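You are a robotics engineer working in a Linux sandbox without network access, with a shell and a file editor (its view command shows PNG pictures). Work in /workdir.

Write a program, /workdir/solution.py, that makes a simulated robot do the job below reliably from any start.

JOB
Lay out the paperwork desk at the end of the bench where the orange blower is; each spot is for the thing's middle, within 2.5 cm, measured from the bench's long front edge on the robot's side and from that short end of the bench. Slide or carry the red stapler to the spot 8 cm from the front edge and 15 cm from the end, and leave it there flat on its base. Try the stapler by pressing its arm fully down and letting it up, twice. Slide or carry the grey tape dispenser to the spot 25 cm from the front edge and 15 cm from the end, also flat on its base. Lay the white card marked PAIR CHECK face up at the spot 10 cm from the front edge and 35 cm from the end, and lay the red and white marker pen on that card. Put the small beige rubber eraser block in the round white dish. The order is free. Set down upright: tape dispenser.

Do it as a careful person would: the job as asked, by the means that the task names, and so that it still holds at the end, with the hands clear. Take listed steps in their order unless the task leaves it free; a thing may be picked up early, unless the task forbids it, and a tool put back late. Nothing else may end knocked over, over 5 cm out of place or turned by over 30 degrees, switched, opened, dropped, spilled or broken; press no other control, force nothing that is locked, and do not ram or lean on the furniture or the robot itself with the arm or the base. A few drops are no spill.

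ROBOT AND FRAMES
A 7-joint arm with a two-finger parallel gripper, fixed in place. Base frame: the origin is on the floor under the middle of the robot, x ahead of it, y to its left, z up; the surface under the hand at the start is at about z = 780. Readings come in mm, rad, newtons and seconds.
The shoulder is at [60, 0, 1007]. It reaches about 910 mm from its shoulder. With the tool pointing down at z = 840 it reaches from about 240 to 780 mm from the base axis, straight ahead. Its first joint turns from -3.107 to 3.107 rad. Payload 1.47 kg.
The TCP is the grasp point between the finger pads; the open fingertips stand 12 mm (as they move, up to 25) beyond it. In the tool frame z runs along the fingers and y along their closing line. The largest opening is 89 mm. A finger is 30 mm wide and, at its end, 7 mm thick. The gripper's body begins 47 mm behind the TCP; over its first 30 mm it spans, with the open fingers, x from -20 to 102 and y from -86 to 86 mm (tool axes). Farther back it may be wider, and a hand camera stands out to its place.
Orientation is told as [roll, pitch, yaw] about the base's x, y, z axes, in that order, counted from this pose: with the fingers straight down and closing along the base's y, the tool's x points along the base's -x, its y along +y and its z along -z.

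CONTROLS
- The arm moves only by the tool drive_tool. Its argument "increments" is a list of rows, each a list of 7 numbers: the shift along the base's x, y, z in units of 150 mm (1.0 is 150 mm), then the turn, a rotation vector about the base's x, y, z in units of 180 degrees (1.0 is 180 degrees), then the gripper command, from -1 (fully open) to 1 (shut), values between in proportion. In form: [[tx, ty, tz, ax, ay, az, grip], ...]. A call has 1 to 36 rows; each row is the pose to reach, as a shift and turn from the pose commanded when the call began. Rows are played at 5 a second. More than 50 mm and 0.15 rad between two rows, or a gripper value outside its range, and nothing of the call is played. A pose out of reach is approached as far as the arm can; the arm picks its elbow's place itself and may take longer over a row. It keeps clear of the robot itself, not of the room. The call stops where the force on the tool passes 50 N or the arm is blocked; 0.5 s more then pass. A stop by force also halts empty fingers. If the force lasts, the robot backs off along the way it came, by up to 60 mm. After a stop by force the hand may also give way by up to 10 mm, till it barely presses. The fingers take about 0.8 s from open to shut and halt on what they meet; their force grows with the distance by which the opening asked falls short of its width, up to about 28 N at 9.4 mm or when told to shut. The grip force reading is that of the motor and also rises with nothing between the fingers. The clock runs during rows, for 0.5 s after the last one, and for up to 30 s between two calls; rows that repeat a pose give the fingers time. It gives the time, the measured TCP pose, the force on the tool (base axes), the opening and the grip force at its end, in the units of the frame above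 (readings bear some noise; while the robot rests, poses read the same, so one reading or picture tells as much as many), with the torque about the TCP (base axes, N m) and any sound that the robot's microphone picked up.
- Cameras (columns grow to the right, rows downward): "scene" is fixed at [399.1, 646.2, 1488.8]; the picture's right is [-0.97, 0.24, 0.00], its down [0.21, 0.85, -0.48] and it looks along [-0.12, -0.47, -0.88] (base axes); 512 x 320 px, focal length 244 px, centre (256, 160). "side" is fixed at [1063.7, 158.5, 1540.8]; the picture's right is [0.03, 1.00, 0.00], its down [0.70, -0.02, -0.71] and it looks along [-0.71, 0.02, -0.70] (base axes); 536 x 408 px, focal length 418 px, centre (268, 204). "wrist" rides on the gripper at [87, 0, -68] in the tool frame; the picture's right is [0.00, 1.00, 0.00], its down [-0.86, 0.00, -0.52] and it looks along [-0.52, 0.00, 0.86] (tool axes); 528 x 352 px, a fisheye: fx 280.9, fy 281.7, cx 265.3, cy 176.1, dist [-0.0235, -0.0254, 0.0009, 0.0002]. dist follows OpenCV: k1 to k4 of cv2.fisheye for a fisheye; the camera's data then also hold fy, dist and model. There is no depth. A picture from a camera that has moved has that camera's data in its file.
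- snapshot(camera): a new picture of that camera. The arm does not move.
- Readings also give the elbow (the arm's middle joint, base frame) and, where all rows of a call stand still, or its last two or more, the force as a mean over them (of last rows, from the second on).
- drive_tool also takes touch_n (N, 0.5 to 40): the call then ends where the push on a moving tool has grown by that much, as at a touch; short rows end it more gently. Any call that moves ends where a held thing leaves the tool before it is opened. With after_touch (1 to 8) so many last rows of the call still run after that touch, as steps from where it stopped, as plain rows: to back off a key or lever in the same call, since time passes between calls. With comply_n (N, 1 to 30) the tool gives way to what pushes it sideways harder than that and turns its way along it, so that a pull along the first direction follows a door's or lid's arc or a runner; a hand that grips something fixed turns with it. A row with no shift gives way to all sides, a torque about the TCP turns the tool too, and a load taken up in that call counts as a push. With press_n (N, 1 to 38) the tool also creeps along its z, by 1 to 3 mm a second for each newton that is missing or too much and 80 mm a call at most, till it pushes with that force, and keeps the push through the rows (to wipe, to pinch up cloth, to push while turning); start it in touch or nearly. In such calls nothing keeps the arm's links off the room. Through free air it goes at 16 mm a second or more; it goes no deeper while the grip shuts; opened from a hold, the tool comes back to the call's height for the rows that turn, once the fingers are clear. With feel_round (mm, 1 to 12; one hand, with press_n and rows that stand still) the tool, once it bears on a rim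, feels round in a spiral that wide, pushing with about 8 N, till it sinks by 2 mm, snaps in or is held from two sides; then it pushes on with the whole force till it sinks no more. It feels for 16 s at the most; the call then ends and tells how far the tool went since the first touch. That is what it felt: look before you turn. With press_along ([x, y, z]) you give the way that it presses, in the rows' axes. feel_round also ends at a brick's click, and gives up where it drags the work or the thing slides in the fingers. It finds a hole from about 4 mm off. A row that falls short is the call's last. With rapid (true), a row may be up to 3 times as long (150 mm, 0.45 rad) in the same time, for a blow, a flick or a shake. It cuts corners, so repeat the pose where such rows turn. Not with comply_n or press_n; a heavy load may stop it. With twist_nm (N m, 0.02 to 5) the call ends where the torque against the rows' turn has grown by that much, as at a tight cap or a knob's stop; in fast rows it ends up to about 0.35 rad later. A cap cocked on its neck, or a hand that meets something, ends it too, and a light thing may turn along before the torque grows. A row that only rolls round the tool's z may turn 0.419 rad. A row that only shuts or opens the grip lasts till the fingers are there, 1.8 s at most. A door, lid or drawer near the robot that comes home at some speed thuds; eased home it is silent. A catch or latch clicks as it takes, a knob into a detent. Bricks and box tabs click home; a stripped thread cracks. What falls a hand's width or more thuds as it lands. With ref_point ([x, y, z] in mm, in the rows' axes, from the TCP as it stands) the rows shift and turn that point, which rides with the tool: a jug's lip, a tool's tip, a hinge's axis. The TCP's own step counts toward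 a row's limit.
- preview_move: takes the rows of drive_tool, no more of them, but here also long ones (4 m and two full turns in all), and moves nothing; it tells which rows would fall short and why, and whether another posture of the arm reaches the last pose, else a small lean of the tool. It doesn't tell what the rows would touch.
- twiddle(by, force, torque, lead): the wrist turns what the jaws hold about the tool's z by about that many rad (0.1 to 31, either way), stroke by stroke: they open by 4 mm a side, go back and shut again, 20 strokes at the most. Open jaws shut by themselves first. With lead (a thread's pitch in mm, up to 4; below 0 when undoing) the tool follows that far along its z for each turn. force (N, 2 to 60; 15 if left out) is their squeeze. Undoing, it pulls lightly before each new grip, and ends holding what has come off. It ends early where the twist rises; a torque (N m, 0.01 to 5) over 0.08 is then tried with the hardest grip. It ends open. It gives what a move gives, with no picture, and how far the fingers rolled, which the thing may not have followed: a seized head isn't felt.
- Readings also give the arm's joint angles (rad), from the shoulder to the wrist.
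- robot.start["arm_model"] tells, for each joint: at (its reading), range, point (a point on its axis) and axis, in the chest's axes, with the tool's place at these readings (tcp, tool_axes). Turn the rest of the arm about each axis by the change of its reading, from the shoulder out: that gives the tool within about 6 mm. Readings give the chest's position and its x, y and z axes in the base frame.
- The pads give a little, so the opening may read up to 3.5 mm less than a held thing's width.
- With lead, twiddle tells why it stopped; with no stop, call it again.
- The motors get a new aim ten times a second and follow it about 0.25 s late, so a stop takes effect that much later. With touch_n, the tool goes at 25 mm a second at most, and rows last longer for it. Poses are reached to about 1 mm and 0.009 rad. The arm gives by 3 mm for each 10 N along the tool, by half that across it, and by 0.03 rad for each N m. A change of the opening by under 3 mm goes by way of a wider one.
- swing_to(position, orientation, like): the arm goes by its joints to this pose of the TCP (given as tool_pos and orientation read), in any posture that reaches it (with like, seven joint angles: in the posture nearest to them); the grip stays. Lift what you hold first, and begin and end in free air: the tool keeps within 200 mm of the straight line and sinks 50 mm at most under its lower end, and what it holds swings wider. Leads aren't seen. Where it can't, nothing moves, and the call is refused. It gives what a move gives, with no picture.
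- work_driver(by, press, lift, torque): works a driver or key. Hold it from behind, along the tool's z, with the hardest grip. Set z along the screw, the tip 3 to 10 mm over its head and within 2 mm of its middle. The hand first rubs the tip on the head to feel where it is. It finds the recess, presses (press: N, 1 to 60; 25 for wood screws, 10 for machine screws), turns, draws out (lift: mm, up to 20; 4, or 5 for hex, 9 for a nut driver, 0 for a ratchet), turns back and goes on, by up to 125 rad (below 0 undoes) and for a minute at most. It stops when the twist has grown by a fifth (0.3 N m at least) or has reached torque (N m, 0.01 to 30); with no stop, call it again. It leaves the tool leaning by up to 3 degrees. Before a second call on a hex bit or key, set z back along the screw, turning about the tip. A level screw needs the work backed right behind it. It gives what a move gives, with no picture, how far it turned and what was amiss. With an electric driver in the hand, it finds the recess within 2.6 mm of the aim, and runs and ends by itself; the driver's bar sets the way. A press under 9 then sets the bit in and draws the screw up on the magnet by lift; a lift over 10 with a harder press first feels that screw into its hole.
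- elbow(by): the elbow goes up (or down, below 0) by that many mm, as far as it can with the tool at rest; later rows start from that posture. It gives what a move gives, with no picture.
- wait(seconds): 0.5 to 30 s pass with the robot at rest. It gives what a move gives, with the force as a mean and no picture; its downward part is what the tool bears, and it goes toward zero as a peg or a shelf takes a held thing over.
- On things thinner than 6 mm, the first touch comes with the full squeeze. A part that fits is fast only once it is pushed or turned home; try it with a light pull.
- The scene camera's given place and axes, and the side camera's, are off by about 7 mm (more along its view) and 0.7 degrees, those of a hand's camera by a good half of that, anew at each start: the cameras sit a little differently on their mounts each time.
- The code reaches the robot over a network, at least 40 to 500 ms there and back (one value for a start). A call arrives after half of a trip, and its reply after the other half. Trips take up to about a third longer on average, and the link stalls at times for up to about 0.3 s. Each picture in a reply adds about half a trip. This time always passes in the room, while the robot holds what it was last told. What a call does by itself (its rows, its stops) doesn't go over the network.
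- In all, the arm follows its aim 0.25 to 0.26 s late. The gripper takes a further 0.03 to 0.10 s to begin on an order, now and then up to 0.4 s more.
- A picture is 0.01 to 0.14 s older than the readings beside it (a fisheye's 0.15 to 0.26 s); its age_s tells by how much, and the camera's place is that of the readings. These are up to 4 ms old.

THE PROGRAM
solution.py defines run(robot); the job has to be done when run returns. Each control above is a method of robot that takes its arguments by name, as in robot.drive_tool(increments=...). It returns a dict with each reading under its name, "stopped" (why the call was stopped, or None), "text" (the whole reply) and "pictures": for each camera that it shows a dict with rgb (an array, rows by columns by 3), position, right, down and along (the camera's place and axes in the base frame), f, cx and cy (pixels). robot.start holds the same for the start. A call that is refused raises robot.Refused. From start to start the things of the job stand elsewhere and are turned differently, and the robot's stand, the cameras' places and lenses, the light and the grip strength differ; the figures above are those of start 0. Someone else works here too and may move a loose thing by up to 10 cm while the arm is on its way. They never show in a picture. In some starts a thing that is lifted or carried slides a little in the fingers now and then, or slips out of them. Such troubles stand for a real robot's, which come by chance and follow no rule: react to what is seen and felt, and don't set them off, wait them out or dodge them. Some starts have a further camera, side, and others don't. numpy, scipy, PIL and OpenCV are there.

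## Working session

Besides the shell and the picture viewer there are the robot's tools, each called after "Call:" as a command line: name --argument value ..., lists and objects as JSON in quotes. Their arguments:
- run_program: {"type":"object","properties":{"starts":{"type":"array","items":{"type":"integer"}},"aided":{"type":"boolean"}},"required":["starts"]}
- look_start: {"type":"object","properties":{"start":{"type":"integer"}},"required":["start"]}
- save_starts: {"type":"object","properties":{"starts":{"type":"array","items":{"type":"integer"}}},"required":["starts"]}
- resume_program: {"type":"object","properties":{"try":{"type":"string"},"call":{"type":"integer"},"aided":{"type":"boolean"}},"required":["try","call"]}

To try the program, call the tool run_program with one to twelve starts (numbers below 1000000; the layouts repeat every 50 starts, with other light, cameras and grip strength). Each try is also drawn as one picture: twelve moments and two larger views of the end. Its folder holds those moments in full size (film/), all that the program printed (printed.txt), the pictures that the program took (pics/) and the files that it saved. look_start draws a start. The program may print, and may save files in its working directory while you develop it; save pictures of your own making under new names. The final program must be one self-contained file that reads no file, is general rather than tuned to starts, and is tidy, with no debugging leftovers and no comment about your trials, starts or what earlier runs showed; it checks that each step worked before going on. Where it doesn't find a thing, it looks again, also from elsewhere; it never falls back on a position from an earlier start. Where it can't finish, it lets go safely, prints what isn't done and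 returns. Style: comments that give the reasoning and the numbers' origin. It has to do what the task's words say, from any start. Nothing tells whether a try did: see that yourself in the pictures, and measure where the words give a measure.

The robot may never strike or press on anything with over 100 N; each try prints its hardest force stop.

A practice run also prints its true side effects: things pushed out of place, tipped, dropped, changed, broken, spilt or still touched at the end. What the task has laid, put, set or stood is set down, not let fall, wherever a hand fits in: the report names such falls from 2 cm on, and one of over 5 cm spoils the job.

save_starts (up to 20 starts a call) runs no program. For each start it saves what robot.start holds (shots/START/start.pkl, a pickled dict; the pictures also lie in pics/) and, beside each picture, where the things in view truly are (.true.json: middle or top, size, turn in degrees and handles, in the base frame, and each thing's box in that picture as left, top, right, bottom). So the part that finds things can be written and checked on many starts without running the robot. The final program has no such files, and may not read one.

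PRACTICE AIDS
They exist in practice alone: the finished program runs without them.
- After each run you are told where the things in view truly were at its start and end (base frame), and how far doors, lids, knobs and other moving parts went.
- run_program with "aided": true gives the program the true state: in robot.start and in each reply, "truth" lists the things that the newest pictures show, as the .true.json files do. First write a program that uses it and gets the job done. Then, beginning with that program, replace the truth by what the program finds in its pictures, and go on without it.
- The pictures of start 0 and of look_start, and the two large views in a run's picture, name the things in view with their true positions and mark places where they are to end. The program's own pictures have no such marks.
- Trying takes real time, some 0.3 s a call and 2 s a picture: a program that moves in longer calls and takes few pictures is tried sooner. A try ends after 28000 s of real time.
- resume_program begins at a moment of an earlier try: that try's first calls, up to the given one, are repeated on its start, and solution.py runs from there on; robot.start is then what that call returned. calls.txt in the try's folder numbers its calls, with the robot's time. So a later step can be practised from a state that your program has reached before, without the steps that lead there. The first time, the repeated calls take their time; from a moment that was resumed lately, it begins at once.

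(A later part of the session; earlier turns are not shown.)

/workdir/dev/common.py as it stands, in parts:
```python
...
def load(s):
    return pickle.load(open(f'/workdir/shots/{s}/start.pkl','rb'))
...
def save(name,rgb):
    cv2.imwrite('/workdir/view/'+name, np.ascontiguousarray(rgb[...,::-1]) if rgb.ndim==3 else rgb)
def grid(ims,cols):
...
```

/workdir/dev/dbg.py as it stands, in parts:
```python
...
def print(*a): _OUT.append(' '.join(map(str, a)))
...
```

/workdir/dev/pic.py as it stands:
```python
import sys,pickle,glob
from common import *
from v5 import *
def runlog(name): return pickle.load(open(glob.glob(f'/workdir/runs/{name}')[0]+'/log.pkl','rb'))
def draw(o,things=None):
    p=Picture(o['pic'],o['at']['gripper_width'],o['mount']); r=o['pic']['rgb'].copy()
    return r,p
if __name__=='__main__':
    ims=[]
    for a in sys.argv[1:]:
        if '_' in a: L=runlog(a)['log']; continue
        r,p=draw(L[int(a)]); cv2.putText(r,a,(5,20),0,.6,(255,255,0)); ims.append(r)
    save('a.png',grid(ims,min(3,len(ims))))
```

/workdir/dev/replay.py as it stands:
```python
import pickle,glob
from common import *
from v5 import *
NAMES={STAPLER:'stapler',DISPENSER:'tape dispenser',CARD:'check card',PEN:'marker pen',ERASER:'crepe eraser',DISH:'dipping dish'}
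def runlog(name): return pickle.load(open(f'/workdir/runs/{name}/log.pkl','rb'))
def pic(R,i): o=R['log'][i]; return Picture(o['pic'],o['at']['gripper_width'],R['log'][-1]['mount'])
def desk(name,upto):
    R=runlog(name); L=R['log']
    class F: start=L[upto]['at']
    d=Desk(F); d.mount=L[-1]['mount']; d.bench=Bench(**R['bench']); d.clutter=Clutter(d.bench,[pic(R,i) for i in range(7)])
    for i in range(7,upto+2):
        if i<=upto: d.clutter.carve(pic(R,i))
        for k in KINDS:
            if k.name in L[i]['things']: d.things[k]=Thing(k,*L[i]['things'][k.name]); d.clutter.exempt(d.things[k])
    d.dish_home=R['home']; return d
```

```bash
cd /workdir/dev; head -40 ../runs/021_start128/dbg.txt | cut -c1-200; python pic.py 021_start128 0 1 2 3 4 5 6; cat common.py; cat t7.py t13.py; ls ../shots | head -80
```

```text
      #1 t1 drive r3 uvNone h297.2 rpy[0, 0, 0] w88.6 F[-0.12, 0.07, -0.02] j3 0.0   
      #2 t4 swing r0 uvNone h297.2 rpy[0, 30, -115] w88.6 F[-0.9, 0.4, -1.3] j3 0.6   
      #3 t5 drive r3 uvNone h298.4 rpy[0, 30, -115] w88.6 F[0.28, 0.03, 0.12] j3 0.6   
      #5 t8 drive r10 uvNone h297.4 rpy[0, 30, -150] w88.6 F[0.35, -0.39, -0.47] j3 0.4   
      #7 t11 drive r10 uvNone h298.5 rpy[0, 30, 175] w88.6 F[0.26, -0.25, 0.13] j3 0.1   
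      #9 t14 drive r14 uv[641, 188] h266.3 rpy[0, 30, -162] w88.6 F[0.63, -0.17, 0.16] j3 0.4   
      #11 t18 drive r14 uv[374, 179] h281.8 rpy[0, 15, 143] w88.6 F[-0.34, 0.16, 0.31] j3 0.3   
      #13 t23 drive r21 uv[170, 312] h317.2 rpy[0, 30, -127] w88.6 F[-0.02, 0.01, -0.33] j3 0.6   
      #15 t28 drive r21 uv[194, 120] h268.5 rpy[0, 10, -37] w88.6 F[-0.08, -0.35, 0.02] j3 1.2   
    fit[6] dish [50, 191] yaw0 s0.65 err [-5.1 -5.7] 0 z23
    fit[6] marker pen [347, 42] yaw125 s0.55 err [-5.9 -2.1] 0 z9
about to put the eraser in the dish
    fit[7] marker pen [357, 42] yaw124 s0.72 err [ 2.  -8.8] -1 z9
    NOT FOUND[7] eraser
      #18 t41 drive r36 uv[594, 181] h267.6 rpy[0, 28, -149] w88.6 F[0.25, 0.26, 0.12] j3 0.5   
      #19 t43 drive r7 uv[639, 188] h267.4 rpy[0, 30, -162] w88.6 F[0.14, -0.23, 0.05] j3 0.4   
    fit[8] eraser [947, 9] yaw141 s0.59 err [ 645.8 -599.6] 86 z8
   choose_shove ('eraser', 0)
      #21 t51 drive r22 uv[881, -180] h161.1 rpy[0, 48, -129] w88.6 F[-0.14, -0.22, -0.06] j3 1.0   
    NOT FOUND[9] eraser
      #23 t54 drive r10 uv[845, -83] h196.5 rpy[1, 30, -141] w88.6 F[-0.05, 0.2, -0.24] j3 0.7   
    NOT FOUND[10] eraser
      #25 t59 drive r23 uv[819, -37] h197.9 rpy[0, 30, 129] w88.6 F[0.0, 0.01, -0.12] j3 -0.0   
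    NOT FOUND[11] eraser
      #27 t66 drive r27 uv[641, 188] h267.3 rpy[0, 30, -162] w88.6 F[0.03, 0.18, 0.15] j3 0.4   
    fit[12] eraser [845, 368] yaw136 s0.68 err [ 780.8 -251.6] 81 z8
      #29 t74 drive r27 uv[593, 90] h160.1 rpy[0, 12, 137] w88.6 F[-0.17, 0.2, -0.27] j3 0.2   
    NOT FOUND[13] eraser
      #31 t82 drive r33 uv[662, 116] h198.0 rpy[0, 30, -122] w88.6 F[0.0, 0.08, 0.26] j3 0.8   
    fit[14] eraser [1001, 305] yaw48 s0.64 err [ 867.4 -395.7] -7 z8
      #33 t92 drive r35 uv[652, -20] h160.5 rpy[0, 0, 138] w88.6 F[-0.01, 0.18, 0.01] j3 0.3   
    NOT FOUND[15] eraser
      #35 t100 drive r36 uv[742, 43] h192.9 rpy[0, 27, -139] w88.6 F[-0.22, 0.23, -0.11] j3 0.7   
      #36 t102 drive r7 uv[734, 34] h198.1 rpy[0, 30, -130] w88.6 F[0.18, -0.15, -0.02] j3 0.8   
    NOT FOUND[16] eraser
      #38 t109 drive r33 uv[705, 63] h197.7 rpy[0, 30, 140] w88.6 F[-0.25, 0.01, 0.01] j3 -0.0   
    NOT FOUND[17] eraser
      #40 t113 drive r17 uv[641, 188] h267.0 rpy[0, 30, -162] w88.6 F[0.35, 0.06, -0.18] j3 0.4   
    fit[18] eraser [844, 368] yaw135 s0.68 err [ 780.1 -251.4] 80 z8
      #42 t122 drive r25 uv[591, 91] h159.8 rpy[0, 12, 135] w88.6 F[-0.27, -0.05, -0.12] j3 0.1   
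import pickle, json, numpy as np, cv2, glob, os
def load(s):
    return pickle.load(open(f'/workdir/shots/{s}/start.pkl','rb'))
def truth(s):
    T={}
    for f in sorted(glob.glob(f'/workdir/shots/{s}/pics/*.true.json')):
        for t in json.load(open(f))['things']:
            T.setdefault(t['name'],t)
    return T
def save(name,rgb):
    cv2.imwrite('/workdir/view/'+name, np.ascontiguousarray(rgb[...,::-1]) if rgb.ndim==3 else rgb)
def grid(ims,cols):
    h=max(i.shape[0] for i in ims); w=max(i.shape[1] for i in ims)
    rows=(len(ims)+cols-1)//cols
    out=np.zeros((rows*h,cols*w,3),np.uint8)
    for k,i in enumerate(ims):
        if i.ndim==2: i=np.dstack([i]*3)
        out[k//cols*h:k//cols*h+i.shape[0],k%cols*w:k%cols*w+i.shape[1]]=i
    return out
from replay import *
import sys,v2
from multiprocessing import Pool
def one(name):
    R=runlog(name); z=R['bench']['z']; B=Bench(**R['bench']); out=[]
    for i,o in enumerate(R['log']):
        if i<7 or i%STEP or o['at']['gripper_width']<80 or not o['truth']: continue
        p=pic(R,i); T={t['name']:t for t in o['truth']}
        for K in kinds:
            t=T.get(NAMES[K]); mid=p.on_plane(p.centre,z)[0]; r=p.origin[2]-z+60; g=Grid(3.0,mid-r,mid+r)
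            fits=[fit_outline(q,[p]) for q in guesses(K,[p],z,g)]
            fits=[f for f in fits if B.margins(f.xy).min()>0]
            c=np.array(t['centre'][:2]) if t else np.array([1e4,1e4])
            good=max([f for f in fits if distance(f.xy,c)<12],key=lambda f:f.score,default=None)
            bad=max([f.score for f in fits if distance(f.xy,c)>(90 if max(K.size)>100 else 40)]+[0]) if t or p.slant(c,z)>0 else 0
            th=Thing(K,c,t['yaw'] if t else 0,z); vis=p.sample(p.valid,p.pixels(th.body())[None]).mean()
            out.append((K.name,name,i,bool(t and p.slant(c,z)<0.7 and vis>0.9),good.score if good else 0,distance(good.xy,c) if good else 0,bad,bool(t)))
    return out
STEP=int(sys.argv[2]); kinds=[K for K in KINDS if len(sys.argv)<4 or K.name in sys.argv[3:]]
with Pool(2) as P: O=sum(P.map(one,[d.split('/')[-2] for d in sorted(glob.glob(f'/workdir/runs/{sys.argv[1]}/log.pkl'))]),[])
for K in kinds:
    o=[x for x in O if x[0]==K.name]; v=sorted([x for x in o if x[3]],key=lambda x:x[4]); b=sorted(o,key=lambda x:-x[6])
    print(K.name,K.sure,'n',len(v),'score pct',np.percentile([x[4] for x in v],[0,5,20,50]).round(2),'err',np.percentile([x[5] for x in v],[50,95,100]).round(1),'\n  worst',[(x[1][4:],x[2],round(float(x[4]),2)) for x in v[:4]],'\n  false',[(x[1][4:],x[2],round(float(x[6]),2),x[7]) for x in b[:4]])
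from replay import *
import sys
R=runlog(sys.argv[1]); ims=[]
for i in map(int,sys.argv[2:]):
    p=pic(R,i); im=p.data['rgb'].copy(); b=p.layers['bare']>0.5
    im[b]=(im[b]*0.6+np.array([0,90,0])).astype(np.uint8); ims.append(im)
save('a.png',grid(ims,3))
0
1
10
11
12
13
14
15
16
17
18
19
2
20
21
22
23
24
25
26
27
28
29
3
4
5
6
7
8
9
```

View /workdir/view/a.png

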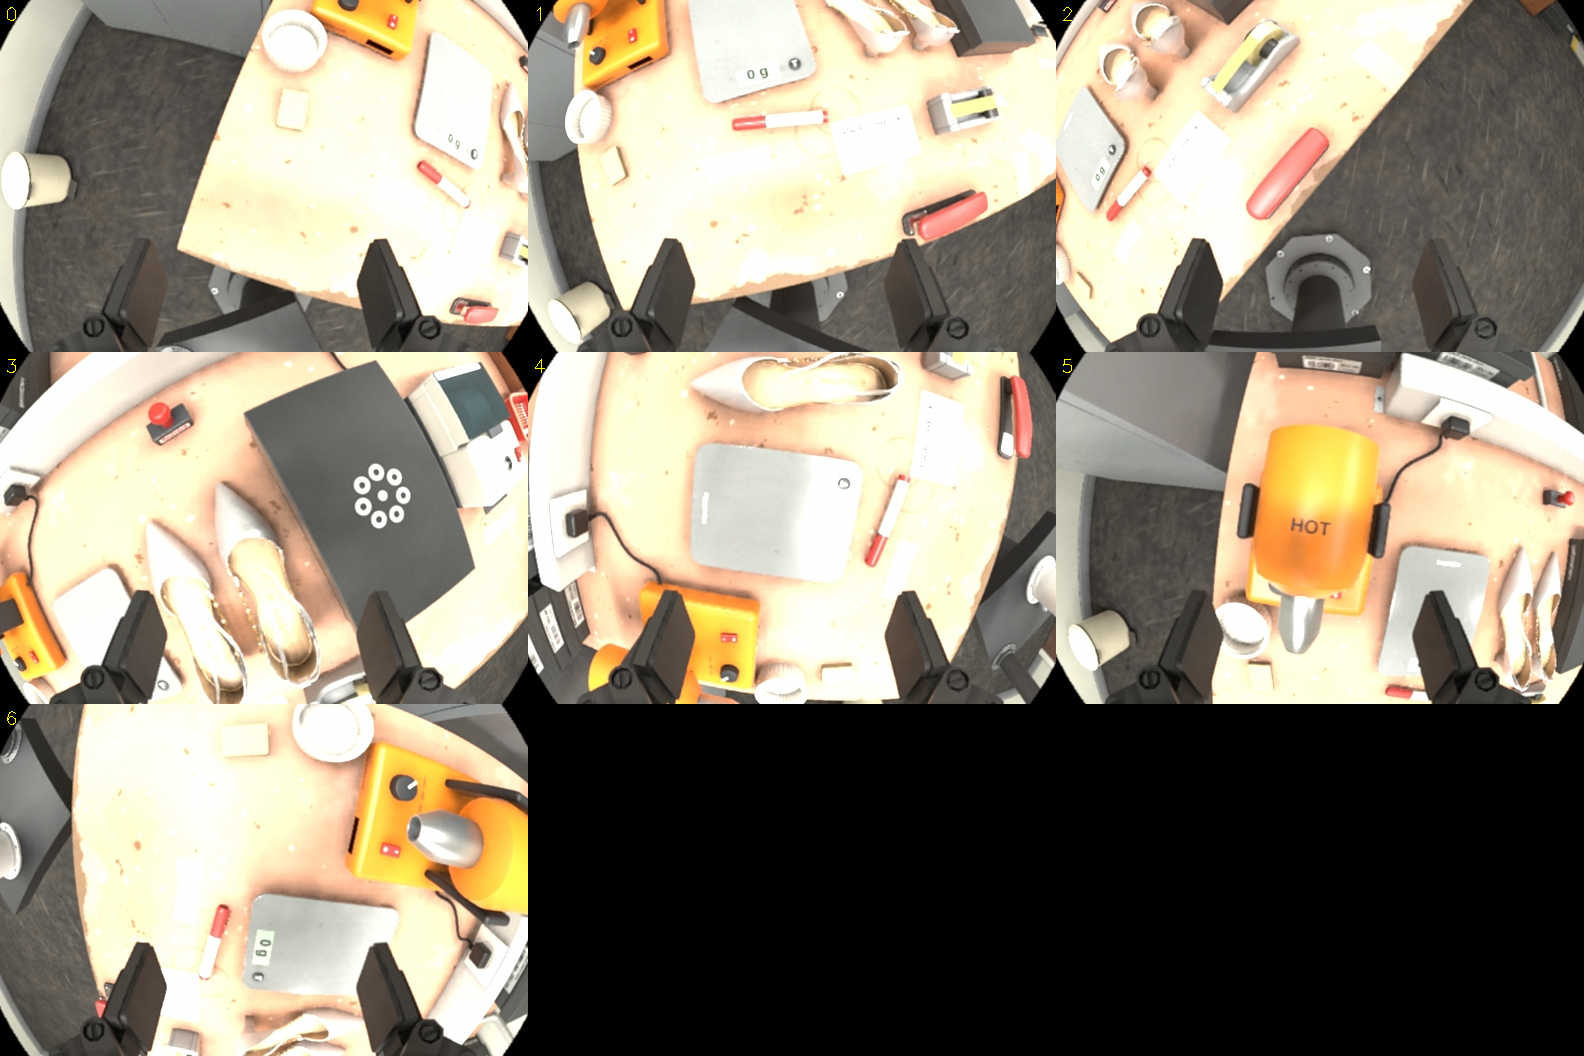

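```bash
cd /workdir/dev; cat > t22.py <<'E'
from replay import *
import sys
seen=set()
for d in sorted(glob.glob('/workdir/runs/*/log.pkl'))[::-1]:
    n=d.split('/')[-2]; s=n.split('start')[1]
    if s in seen: continue
    seen.add(s)
    try: R=runlog(n); L=R['log']
    except Exception as e: continue
    if len(L)<7: continue
    out=[]
    for i in (0,1,6):
        r=L[i]['pic']['rgb']; c=r[120:230,200:330].reshape(-1,3)
        out.append((np.median(c,0).astype(int).tolist(), round(float((c[:,0]>=253).mean()),2)))
    print(s,out)
E
python t22.py
cat > t23.py <<'E'
from common import *
import sys
for s in sorted(map(int,os.listdir('/workdir/shots'))):
    S=load(s); o=[]
    for c in ('wrist','scene','side'):
        if c in S['pictures']:
            r=S['pictures'][c]['rgb']; o.append((c,int(r.mean()),round(float((r[...,0]>=253).mean()),2),round(float((r[...,1]>=253).mean()),2)))
    print(s,o)
E
python t23.py
```

```text
73 [([194, 145, 116], 0.0), ([175, 129, 102], 0.0), ([172, 127, 100], 0.0)]
59 [([134, 106, 87], 0.0), ([139, 110, 90], 0.0), ([137, 107, 87], 0.0)]
279 [([167, 131, 110], 0.0), ([177, 140, 117], 0.0), ([157, 121, 100], 0.0)]
227 [([173, 140, 118], 0.0), ([170, 140, 117], 0.0), ([154, 123, 102], 0.0)]
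166 [([170, 126, 94], 0.0), ([168, 125, 93], 0.0), ([154, 112, 84], 0.0)]
158 [([172, 140, 116], 0.0), ([199, 162, 137], 0.0), ([172, 140, 115], 0.0)]
128 [([255, 254, 216], 0.91), ([255, 255, 225], 0.94), ([254, 226, 191], 0.65)]
114 [([171, 132, 100], 0.0), ([187, 144, 110], 0.0), ([165, 126, 95], 0.0)]
62 [([190, 145, 119], 0.0), ([195, 150, 125], 0.0), ([186, 140, 113], 0.0)]
226 [([199, 150, 116], 0.0), ([207, 156, 123], 0.04), ([193, 144, 110], 0.0)]
161 [([145, 109, 88], 0.0), ([142, 110, 88], 0.0), ([153, 115, 93], 0.0)]
124 [([140, 108, 86], 0.0), ([149, 116, 93], 0.0), ([139, 107, 85], 0.0)]
119 [([168, 133, 111], 0.0), ([161, 127, 107], 0.0), ([147, 115, 95], 0.0)]
201 [([211, 155, 117], 0.0), ([218, 161, 122], 0.09), ([190, 140, 103], 0.0)]
113 [([160, 122, 101], 0.0), ([164, 126, 104], 0.0), ([167, 127, 103], 0.0)]
176 [([190, 137, 102], 0.0), ([202, 148, 111], 0.08), ([175, 125, 93], 0.0)]
67 [([197, 150, 117], 0.0), ([191, 146, 113], 0.0), ([161, 119, 93], 0.0)]
65 [([142, 102, 80], 0.0), ([159, 114, 90], 0.0), ([130, 92, 71], 0.0)]
57 [([234, 178, 141], 0.07), ([199, 152, 118], 0.0), ([185, 140, 108], 0.0)]
154 [([158, 124, 100], 0.0), ([152, 120, 98], 0.0), ([145, 113, 91], 0.0)]
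112 [([133, 103, 86], 0.0), ([153, 122, 101], 0.0), ([134, 103, 84], 0.0)]
101 [([202, 160, 127], 0.0), ([183, 144, 115], 0.0), ([174, 135, 107], 0.0)]
71 [([206, 166, 138], 0.0), ([205, 165, 139], 0.0), ([183, 147, 121], 0.0)]
22 [([183, 147, 115], 0.0), ([171, 136, 107], 0.0), ([164, 129, 100], 0.0)]
15 [([163, 126, 103], 0.0), ([163, 126, 104], 0.0), ([150, 115, 93], 0.0)]
21 [([167, 130, 111], 0.0), ([175, 137, 118], 0.0), ([152, 117, 100], 0.0)]
20 [([149, 127, 110], 0.0), ([157, 135, 117], 0.0), ([147, 123, 106], 0.0)]
17 [([190, 140, 115], 0.0), ([177, 131, 106], 0.0), ([170, 123, 98], 0.0)]
19 [([163, 140, 126], 0.0), ([178, 153, 139], 0.0), ([166, 142, 126], 0.0)]
14 [([179, 140, 108], 0.0), ([180, 139, 109], 0.0), ([165, 126, 97], 0.0)]
11 [([138, 106, 85], 0.0), ([132, 103, 82], 0.0), ([134, 103, 81], 0.0)]
0 [([134, 106, 88], 0.0), ([136, 108, 91], 0.0), ([118, 92, 76], 0.0)]
0 [('wrist', 86, 0.0, 0.0), ('scene', 77, 0.0, 0.0), ('side', 95, 0.0, 0.0)]
1 [('wrist', 101, 0.0, 0.0), ('scene', 109, 0.0, 0.0), ('side', 118, 0.02, 0.01)]
2 [('wrist', 105, 0.0, 0.0), ('scene', 103, 0.01, 0.02), ('side', 104, 0.02, 0.02)]
3 [('wrist', 110, 0.0, 0.0), ('scene', 93, 0.0, 0.0), ('side', 98, 0.0, 0.0)]
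4 [('wrist', 87, 0.0, 0.0), ('scene', 108, 0.0, 0.0), ('side', 114, 0.04, 0.03)]
5 [('wrist', 100, 0.0, 0.0), ('scene', 99, 0.0, 0.0), ('side', 94, 0.0, 0.0)]
6 [('wrist', 93, 0.0, 0.0), ('scene', 123, 0.11, 0.04), ('side', 91, 0.0, 0.0)]
7 [('wrist', 101, 0.0, 0.01), ('scene', 108, 0.02, 0.01), ('side', 107, 0.0, 0.0)]
8 [('wrist', 113, 0.0, 0.0), ('scene', 114, 0.03, 0.01), ('side', 108, 0.0, 0.0)]
9 [('wrist', 84, 0.0, 0.0), ('scene', 98, 0.0, 0.0), ('side', 85, 0.0, 0.0)]
10 [('wrist', 80, 0.01, 0.0), ('scene', 75, 0.0, 0.0), ('side', 89, 0.0, 0.0)]
11 [('wrist', 83, 0.0, 0.0), ('scene', 110, 0.02, 0.01), ('side', 94, 0.01, 0.01)]
12 [('wrist', 112, 0.0, 0.0), ('scene', 105, 0.0, 0.0), ('side', 97, 0.0, 0.0)]
13 [('wrist', 106, 0.0, 0.0), ('scene', 124, 0.06, 0.06), ('side', 97, 0.0, 0.0)]
14 [('wrist', 104, 0.0, 0.0), ('scene', 96, 0.01, 0.01), ('side', 81, 0.0, 0.0)]
15 [('wrist', 93, 0.0, 0.0), ('scene', 83, 0.0, 0.0), ('side', 97, 0.0, 0.0)]
16 [('wrist', 98, 0.01, 0.01), ('scene', 86, 0.02, 0.0), ('side', 89, 0.01, 0.01)]
17 [('wrist', 91, 0.0, 0.0), ('scene', 86, 0.01, 0.0), ('side', 84, 0.0, 0.0)]
18 [('wrist', 89, 0.0, 0.0), ('scene', 89, 0.01, 0.01), ('side', 90, 0.01, 0.01)]
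19 [('wrist', 103, 0.0, 0.0), ('scene', 122, 0.0, 0.0), ('side', 114, 0.02, 0.01)]
20 [('wrist', 92, 0.0, 0.0), ('scene', 96, 0.01, 0.02), ('side', 85, 0.0, 0.0)]
21 [('wrist', 96, 0.0, 0.0), ('scene', 105, 0.01, 0.01), ('side', 81, 0.01, 0.0)]
22 [('wrist', 109, 0.01, 0.0), ('scene', 106, 0.0, 0.0), ('side', 94, 0.0, 0.0)]
23 [('wrist', 104, 0.0, 0.0), ('scene', 106, 0.02, 0.01), ('side', 130, 0.1, 0.05)]
24 [('wrist', 108, 0.0, 0.0), ('scene', 91, 0.0, 0.0), ('side', 94, 0.0, 0.0)]
25 [('wrist', 90, 0.01, 0.01), ('scene', 90, 0.01, 0.01), ('side', 84, 0.01, 0.01)]
26 [('wrist', 90, 0.0, 0.0), ('scene', 124, 0.05, 0.05), ('side', 95, 0.02, 0.02)]
27 [('wrist', 101, 0.01, 0.0), ('scene', 85, 0.0, 0.0), ('side', 100, 0.02, 0.01)]
28 [('wrist', 99, 0.01, 0.01), ('scene', 120, 0.01, 0.0), ('side', 111, 0.02, 0.03)]
29 [('wrist', 94, 0.0, 0.0), ('scene', 91, 0.0, 0.0), ('side', 89, 0.0, 0.0)]
```

```bash
cd /workdir/dev; ls ../runs/021_start128 ../runs/021_start128/pics | head -40
```

```text
../runs/021_start128:
calls.txt
dbg.txt
film
film.png
log.pkl
pics
printed.txt
solution.py

../runs/021_start128/pics:
000_scene.json
000_scene.png
000_side.json
000_side.png
000_wrist.json
000_wrist.png
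005_wrist.json
005_wrist.png
007_wrist.json
007_wrist.png
010_wrist.json
010_wrist.png
012_wrist.json
012_wrist.png
015_wrist.json
015_wrist.png
017_wrist.json
017_wrist.png
020_wrist.json
020_wrist.png
021_wrist.json
021_wrist.png
026_wrist.json
026_wrist.png
029_wrist.json
029_wrist.png
031_wrist.json
031_wrist.png
034_wrist.json
```

Call:
save_starts --starts '[128,78,178,228,57,201]'

```text
shots/128: start.pkl, pics/000_scene.true.json, pics/000_wrist.true.json, pics/000_side.true.json
shots/78: start.pkl, pics/000_scene.true.json, pics/000_wrist.true.json, pics/000_side.true.json
shots/178: start.pkl, pics/000_scene.true.json, pics/000_wrist.true.json, pics/000_side.true.json
shots/228: start.pkl, pics/000_scene.true.json, pics/000_wrist.true.json, pics/000_side.true.json
shots/57: start.pkl, pics/000_scene.true.json, pics/000_wrist.true.json, pics/000_side.true.json
shots/201: start.pkl, pics/000_scene.true.json, pics/000_wrist.true.json, pics/000_side.true.json
```

```bash
cd /workdir/dev; python - <<'E'
from common import *
ims=[]
for s in (128,28,57):
    S=load(s)
    for c in ('wrist','scene','side'):
        ims.append(S['pictures'][c]['rgb'] if c in S['pictures'] else np.zeros((10,10,3),np.uint8))
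    print(s,{k:v for k,v in S['pictures']['wrist'].items() if k not in('rgb',)})
save('a.png',grid(ims,3))
E
python - <<'E'
import sys; sys.path.insert(0,'/workdir/dev')
from replay import *
for n in ('021_start128','021_start158','015_start57'):
    L=runlog(n)['log']
    print(n,[int(o['pic']['rgb'].mean()) for o in L[:45]])
E
```

```text
128 {'position': array([ 335. ,  327.9, 1144.6]), 'right': array([ 6.0e-04,  1.0e+00, -1.3e-03]), 'down': array([8.56e-01, 2.00e-04, 5.17e-01]), 'along': array([ 0.517 , -0.0014, -0.856 ]), 'f': 280.9, 'cx': 265.3, 'cy': 176.1, 'fy': 281.7, 'dist': array([-0.0235, -0.0254,  0.0009,  0.0002]), 'model': 'fisheye', 'age_s': 0.194}
28 {'position': array([ 301.5,   52.6, 1193.9]), 'right': array([-2.e-04,  1.e+00,  5.e-04]), 'down': array([ 8.558e-01, -1.000e-04,  5.173e-01]), 'along': array([ 5.173e-01,  5.000e-04, -8.558e-01]), 'f': 280.9, 'cx': 265.3, 'cy': 176.1, 'fy': 281.7, 'dist': array([-0.0235, -0.0254,  0.0009,  0.0002]), 'model': 'fisheye', 'age_s': 0.218}
57 {'position': array([ 209.1,  291.8, 1110.8]), 'right': array([-1.e-03,  1.e+00,  3.e-04]), 'down': array([8.557e-01, 7.000e-04, 5.175e-01]), 'along': array([ 5.175e-01,  8.000e-04, -8.557e-01]), 'f': 280.9, 'cx': 265.3, 'cy': 176.1, 'fy': 281.7, 'dist': array([-0.0235, -0.0254,  0.0009,  0.0002]), 'model': 'fisheye', 'age_s': 0.154}
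021_start128 [166, 182, 148, 178, 195, 164, 185, 183, 170, 192, 175, 165, 172, 168, 168, 166, 162, 152, 172, 176, 176, 172, 168, 193, 166, 171, 151, 173, 171, 166, 171, 169, 178, 188, 176, 180, 183, 175, 184, 169, 183, 183, 181, 189, 168]
021_start158 [100, 128, 104, 127, 127, 116, 110, 129, 126, 132, 122, 129, 123, 123, 126, 127, 132, 128, 122, 124, 124, 128, 123, 125, 125, 119, 130, 133, 129, 116, 136, 115, 136, 124, 120, 115, 118, 129, 123, 134, 123, 110, 112, 110, 113]
015_start57 [117, 108, 87, 115, 122, 113, 108, 123, 134, 89, 101, 107, 103, 114, 106, 96, 96, 94, 91, 90, 127, 140, 126, 123, 152, 124, 125, 132, 119, 115, 126, 117, 127, 122, 100, 117, 105, 98]
```

View /workdir/view/a.png

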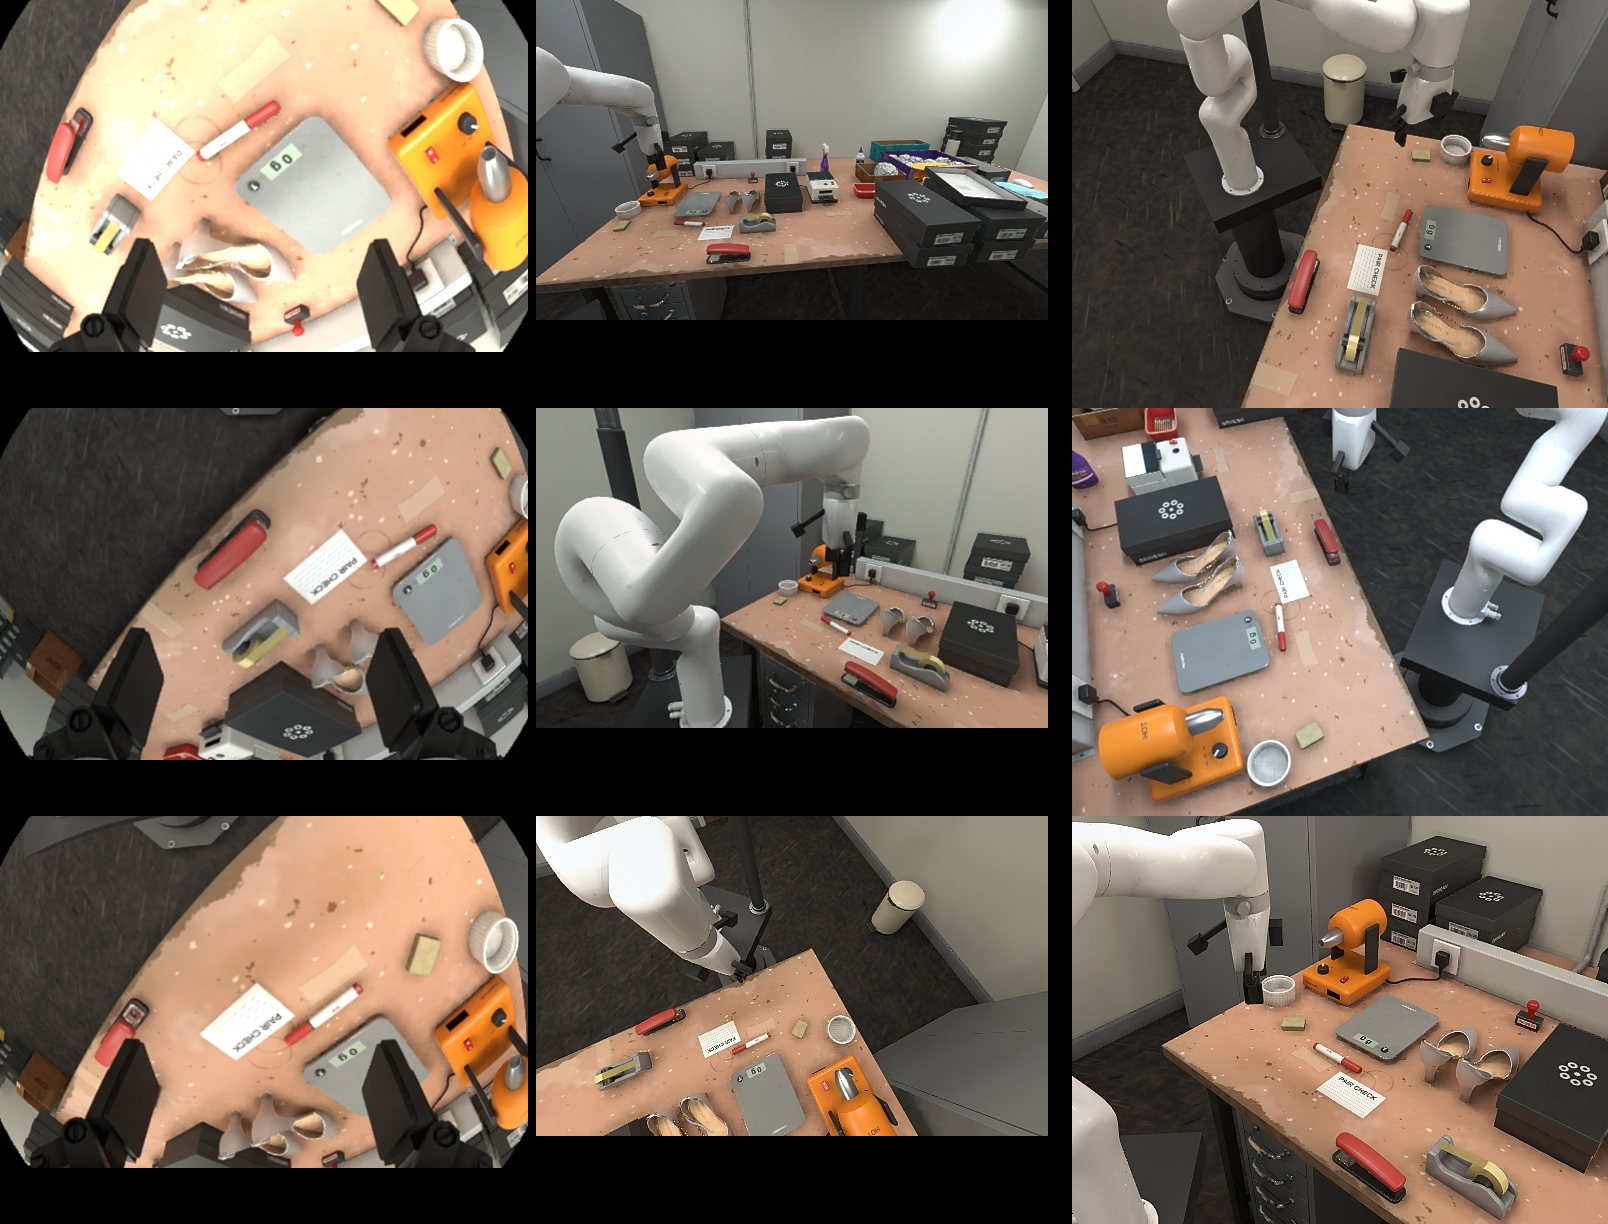

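Call:
save_starts --starts '[300,301,302,303,304,305,306,307,308,309,310,311,312,313,314,315,316,317,318,319]'

```text
shots/300: start.pkl, pics/000_scene.true.json, pics/000_wrist.true.json, pics/000_side.true.json
shots/301: start.pkl, pics/000_scene.true.json, pics/000_wrist.true.json, pics/000_side.true.json
shots/302: start.pkl, pics/000_scene.true.json, pics/000_wrist.true.json, pics/000_side.true.json
shots/303: start.pkl, pics/000_scene.true.json, pics/000_wrist.true.json, pics/000_side.true.json
shots/304: start.pkl, pics/000_scene.true.json, pics/000_wrist.true.json, pics/000_side.true.json
shots/305: start.pkl, pics/000_scene.true.json, pics/000_wrist.true.json, pics/000_side.true.json
shots/306: start.pkl, pics/000_scene.true.json, pics/000_wrist.true.json, pics/000_side.true.json
shots/307: start.pkl, pics/000_scene.true.json, pics/000_wrist.true.json, pics/000_side.true.json
shots/308: start.pkl, pics/000_scene.true.json, pics/000_wrist.true.json, pics/000_side.true.json
shots/309: start.pkl, pics/000_scene.true.json, pics/000_wrist.true.json, pics/000_side.true.json
shots/310: start.pkl, pics/000_scene.true.json, pics/000_wrist.true.json, pics/000_side.true.json
shots/311: start.pkl, pics/000_scene.true.json, pics/000_wrist.true.json, pics/000_side.true.json
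shots/312: start.pkl, pics/000_scene.true.json, pics/000_wrist.true.json, pics/000_side.true.json
shots/313: start.pkl, pics/000_scene.true.json, pics/000_wrist.true.json, pics/000_side.true.json
shots/314: start.pkl, pics/000_scene.true.json, pics/000_wrist.true.json, pics/000_side.true.json
shots/315: start.pkl, pics/000_scene.true.json, pics/000_wrist.true.json, pics/000_side.true.json
shots/316: start.pkl, pics/000_scene.true.json, pics/000_wrist.true.json, pics/000_side.true.json
shots/317: start.pkl, pics/000_scene.true.json, pics/000_wrist.true.json, pics/000_side.true.json
shots/318: start.pkl, pics/000_scene.true.json, pics/000_wrist.true.json, pics/000_side.true.json
shots/319: start.pkl, pics/000_scene.true.json, pics/000_wrist.true.json, pics/000_side.true.json
```

Call:
save_starts --starts '[320,321,322,323,324,325,326,327,328,329,350,351,352,353,354,355,356,357,358,359]'

```text
shots/320: start.pkl, pics/000_scene.true.json, pics/000_wrist.true.json, pics/000_side.true.json
shots/321: start.pkl, pics/000_scene.true.json, pics/000_wrist.true.json, pics/000_side.true.json
shots/322: start.pkl, pics/000_scene.true.json, pics/000_wrist.true.json, pics/000_side.true.json
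shots/323: start.pkl, pics/000_scene.true.json, pics/000_wrist.true.json, pics/000_side.true.json
shots/324: start.pkl, pics/000_scene.true.json, pics/000_wrist.true.json, pics/000_side.true.json
shots/325: start.pkl, pics/000_scene.true.json, pics/000_wrist.true.json, pics/000_side.true.json
shots/326: start.pkl, pics/000_scene.true.json, pics/000_wrist.true.json, pics/000_side.true.json
shots/327: start.pkl, pics/000_scene.true.json, pics/000_wrist.true.json, pics/000_side.true.json
shots/328: start.pkl, pics/000_scene.true.json, pics/000_wrist.true.json, pics/000_side.true.json
shots/329: start.pkl, pics/000_scene.true.json, pics/000_wrist.true.json, pics/000_side.true.json
shots/350: start.pkl, pics/000_scene.true.json, pics/000_wrist.true.json, pics/000_side.true.json
shots/351: start.pkl, pics/000_scene.true.json, pics/000_wrist.true.json, pics/000_side.true.json
shots/352: start.pkl, pics/000_scene.true.json, pics/000_wrist.true.json, pics/000_side.true.json
shots/353: start.pkl, pics/000_scene.true.json, pics/000_wrist.true.json, pics/000_side.true.json
shots/354: start.pkl, pics/000_scene.true.json, pics/000_wrist.true.json, pics/000_side.true.json
shots/355: start.pkl, pics/000_scene.true.json, pics/000_wrist.true.json, pics/000_side.true.json
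shots/356: start.pkl, pics/000_scene.true.json, pics/000_wrist.true.json, pics/000_side.true.json
shots/357: start.pkl, pics/000_scene.true.json, pics/000_wrist.true.json, pics/000_side.true.json
shots/358: start.pkl, pics/000_scene.true.json, pics/000_wrist.true.json, pics/000_side.true.json
shots/359: start.pkl, pics/000_scene.true.json, pics/000_wrist.true.json, pics/000_side.true.json
```

Call:
save_starts --starts '[360,361,362,363,364,365,366,367,368,369,370,371,372,373,374,375,376,377,378,379]'

```text
shots/360: start.pkl, pics/000_scene.true.json, pics/000_wrist.true.json, pics/000_side.true.json
shots/361: start.pkl, pics/000_scene.true.json, pics/000_wrist.true.json, pics/000_side.true.json
shots/362: start.pkl, pics/000_scene.true.json, pics/000_wrist.true.json, pics/000_side.true.json
shots/363: start.pkl, pics/000_scene.true.json, pics/000_wrist.true.json, pics/000_side.true.json
shots/364: start.pkl, pics/000_scene.true.json, pics/000_wrist.true.json, pics/000_side.true.json
shots/365: start.pkl, pics/000_scene.true.json, pics/000_wrist.true.json, pics/000_side.true.json
shots/366: start.pkl, pics/000_scene.true.json, pics/000_wrist.true.json, pics/000_side.true.json
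shots/367: start.pkl, pics/000_scene.true.json, pics/000_wrist.true.json, pics/000_side.true.json
shots/368: start.pkl, pics/000_scene.true.json, pics/000_wrist.true.json, pics/000_side.true.json
shots/369: start.pkl, pics/000_scene.true.json, pics/000_wrist.true.json, pics/000_side.true.json
shots/370: start.pkl, pics/000_scene.true.json, pics/000_wrist.true.json, pics/000_side.true.json
shots/371: start.pkl, pics/000_scene.true.json, pics/000_wrist.true.json, pics/000_side.true.json
shots/372: start.pkl, pics/000_scene.true.json, pics/000_wrist.true.json, pics/000_side.true.json
shots/373: start.pkl, pics/000_scene.true.json, pics/000_wrist.true.json, pics/000_side.true.json
shots/374: start.pkl, pics/000_scene.true.json, pics/000_wrist.true.json, pics/000_side.true.json
shots/375: start.pkl, pics/000_scene.true.json, pics/000_wrist.true.json, pics/000_side.true.json
shots/376: start.pkl, pics/000_scene.true.json, pics/000_wrist.true.json, pics/000_side.true.json
shots/377: start.pkl, pics/000_scene.true.json, pics/000_wrist.true.json, pics/000_side.true.json
shots/378: start.pkl, pics/000_scene.true.json, pics/000_wrist.true.json, pics/000_side.true.json
shots/379: start.pkl, pics/000_scene.true.json, pics/000_wrist.true.json, pics/000_side.true.json
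```

Call:
save_starts --starts '[400,401,402,403,404,405,406,407,408,409,410,411,412,413,414,415,416,417,418,419]'

```text
shots/400: start.pkl, pics/000_scene.true.json, pics/000_wrist.true.json, pics/000_side.true.json
shots/401: start.pkl, pics/000_scene.true.json, pics/000_wrist.true.json, pics/000_side.true.json
shots/402: start.pkl, pics/000_scene.true.json, pics/000_wrist.true.json, pics/000_side.true.json
shots/403: start.pkl, pics/000_scene.true.json, pics/000_wrist.true.json, pics/000_side.true.json
shots/404: start.pkl, pics/000_scene.true.json, pics/000_wrist.true.json, pics/000_side.true.json
shots/405: start.pkl, pics/000_scene.true.json, pics/000_wrist.true.json, pics/000_side.true.json
shots/406: start.pkl, pics/000_scene.true.json, pics/000_wrist.true.json, pics/000_side.true.json
shots/407: start.pkl, pics/000_scene.true.json, pics/000_wrist.true.json, pics/000_side.true.json
shots/408: start.pkl, pics/000_scene.true.json, pics/000_wrist.true.json, pics/000_side.true.json
shots/409: start.pkl, pics/000_scene.true.json, pics/000_wrist.true.json, pics/000_side.true.json
shots/410: start.pkl, pics/000_scene.true.json, pics/000_wrist.true.json, pics/000_side.true.json
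shots/411: start.pkl, pics/000_scene.true.json, pics/000_wrist.true.json, pics/000_side.true.json
shots/412: start.pkl, pics/000_scene.true.json, pics/000_wrist.true.json, pics/000_side.true.json
shots/413: start.pkl, pics/000_scene.true.json, pics/000_wrist.true.json, pics/000_side.true.json
shots/414: start.pkl, pics/000_scene.true.json, pics/000_wrist.true.json, pics/000_side.true.json
shots/415: start.pkl, pics/000_scene.true.json, pics/000_wrist.true.json, pics/000_side.true.json
shots/416: start.pkl, pics/000_scene.true.json, pics/000_wrist.true.json, pics/000_side.true.json
shots/417: start.pkl, pics/000_scene.true.json, pics/000_wrist.true.json, pics/000_side.true.json
shots/418: start.pkl, pics/000_scene.true.json, pics/000_wrist.true.json, pics/000_side.true.json
shots/419: start.pkl, pics/000_scene.true.json, pics/000_wrist.true.json, pics/000_side.true.json
```

Call:
save_starts --starts '[420,421,422,423,424,425,426,427,428,429,450,451,452,453,454,455,456,457,458,459]'

```text
shots/420: start.pkl, pics/000_scene.true.json, pics/000_wrist.true.json, pics/000_side.true.json
shots/421: start.pkl, pics/000_scene.true.json, pics/000_wrist.true.json, pics/000_side.true.json
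shots/422: start.pkl, pics/000_scene.true.json, pics/000_wrist.true.json, pics/000_side.true.json
shots/423: start.pkl, pics/000_scene.true.json, pics/000_wrist.true.json, pics/000_side.true.json
shots/424: start.pkl, pics/000_scene.true.json, pics/000_wrist.true.json, pics/000_side.true.json
shots/425: start.pkl, pics/000_scene.true.json, pics/000_wrist.true.json, pics/000_side.true.json
shots/426: start.pkl, pics/000_scene.true.json, pics/000_wrist.true.json, pics/000_side.true.json
shots/427: start.pkl, pics/000_scene.true.json, pics/000_wrist.true.json, pics/000_side.true.json
shots/428: start.pkl, pics/000_scene.true.json, pics/000_wrist.true.json, pics/000_side.true.json
shots/429: start.pkl, pics/000_scene.true.json, pics/000_wrist.true.json, pics/000_side.true.json
shots/450: start.pkl, pics/000_scene.true.json, pics/000_wrist.true.json, pics/000_side.true.json
shots/451: start.pkl, pics/000_scene.true.json, pics/000_wrist.true.json, pics/000_side.true.json
shots/452: start.pkl, pics/000_scene.true.json, pics/000_wrist.true.json, pics/000_side.true.json
shots/453: start.pkl, pics/000_scene.true.json, pics/000_wrist.true.json, pics/000_side.true.json
shots/454: start.pkl, pics/000_scene.true.json, pics/000_wrist.true.json, pics/000_side.true.json
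shots/455: start.pkl, pics/000_scene.true.json, pics/000_wrist.true.json, pics/000_side.true.json
shots/456: start.pkl, pics/000_scene.true.json, pics/000_wrist.true.json, pics/000_side.true.json
shots/457: start.pkl, pics/000_scene.true.json, pics/000_wrist.true.json, pics/000_side.true.json
shots/458: start.pkl, pics/000_scene.true.json, pics/000_wrist.true.json, pics/000_side.true.json
shots/459: start.pkl, pics/000_scene.true.json, pics/000_wrist.true.json, pics/000_side.true.json
```

```bash
cd /workdir/dev
cat > t23.py <<'E'
from common import *
rows=[]
for s in sorted(map(int,os.listdir('/workdir/shots'))):
    S=load(s); r=S['pictures']['wrist']['rgb']; f=r.astype(float)
    warm=(f[...,0]>f[...,2]*1.12)&(f[...,0]<f[...,2]*2.0)&(f[...,1]>50)&(f[...,0]>=f[...,1])
    m=np.median(f[warm],0)
    rows.append((int(m[1]),s,m.astype(int).tolist(),int(r.mean()),round(float((r[...,0][warm]>=252).mean()),2),round(float((r[...,1][warm]>=252).mean()),2)))
rows.sort()
print(len(rows)); print(np.percentile([r[0] for r in rows],[0,5,25,50,75,90,95,100]))
for r in rows[:6]+rows[-14:]: print(r)
ims=[]
for r in rows[:3]+rows[-9:]:
    im=load(r[1])['pictures']['wrist']['rgb'].copy(); cv2.putText(im,str(r[1]),(5,20),0,.6,(255,255,0)); ims.append(im)
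save('a.png',grid(ims,3))
E
python t23.py
```

```text
136
[100.   123.   134.75 146.   156.25 166.5  171.5  212.  ]
(100, 317, [135, 100, 76], 73, 0.0, 0.0)
(107, 408, [140, 107, 83], 79, 0.0, 0.0)
(116, 406, [153, 116, 90], 79, 0.0, 0.0)
(118, 403, [156, 118, 94], 92, 0.0, 0.0)
(119, 358, [154, 119, 92], 93, 0.0, 0.0)
(122, 405, [157, 122, 100], 96, 0.0, 0.0)
(167, 2, [205, 167, 146], 105, 0.0, 0.0)
(167, 373, [211, 167, 144], 106, 0.0, 0.0)
(168, 374, [220, 168, 137], 134, 0.18, 0.0)
(168, 418, [209, 168, 145], 104, 0.0, 0.0)
(169, 25, [208, 169, 135], 90, 0.0, 0.0)
(169, 305, [205, 169, 148], 104, 0.0, 0.0)
(171, 370, [215, 171, 144], 105, 0.0, 0.0)
(173, 178, [207, 173, 151], 115, 0.0, 0.0)
(178, 7, [212, 178, 152], 101, 0.0, 0.0)
(179, 407, [226, 179, 151], 116, 0.16, 0.0)
(179, 427, [220, 179, 157], 102, 0.0, 0.0)
(192, 410, [238, 192, 165], 141, 0.23, 0.0)
(211, 312, [252, 211, 184], 121, 0.5, 0.0)
(212, 128, [253, 212, 173], 170, 0.57, 0.11)
```

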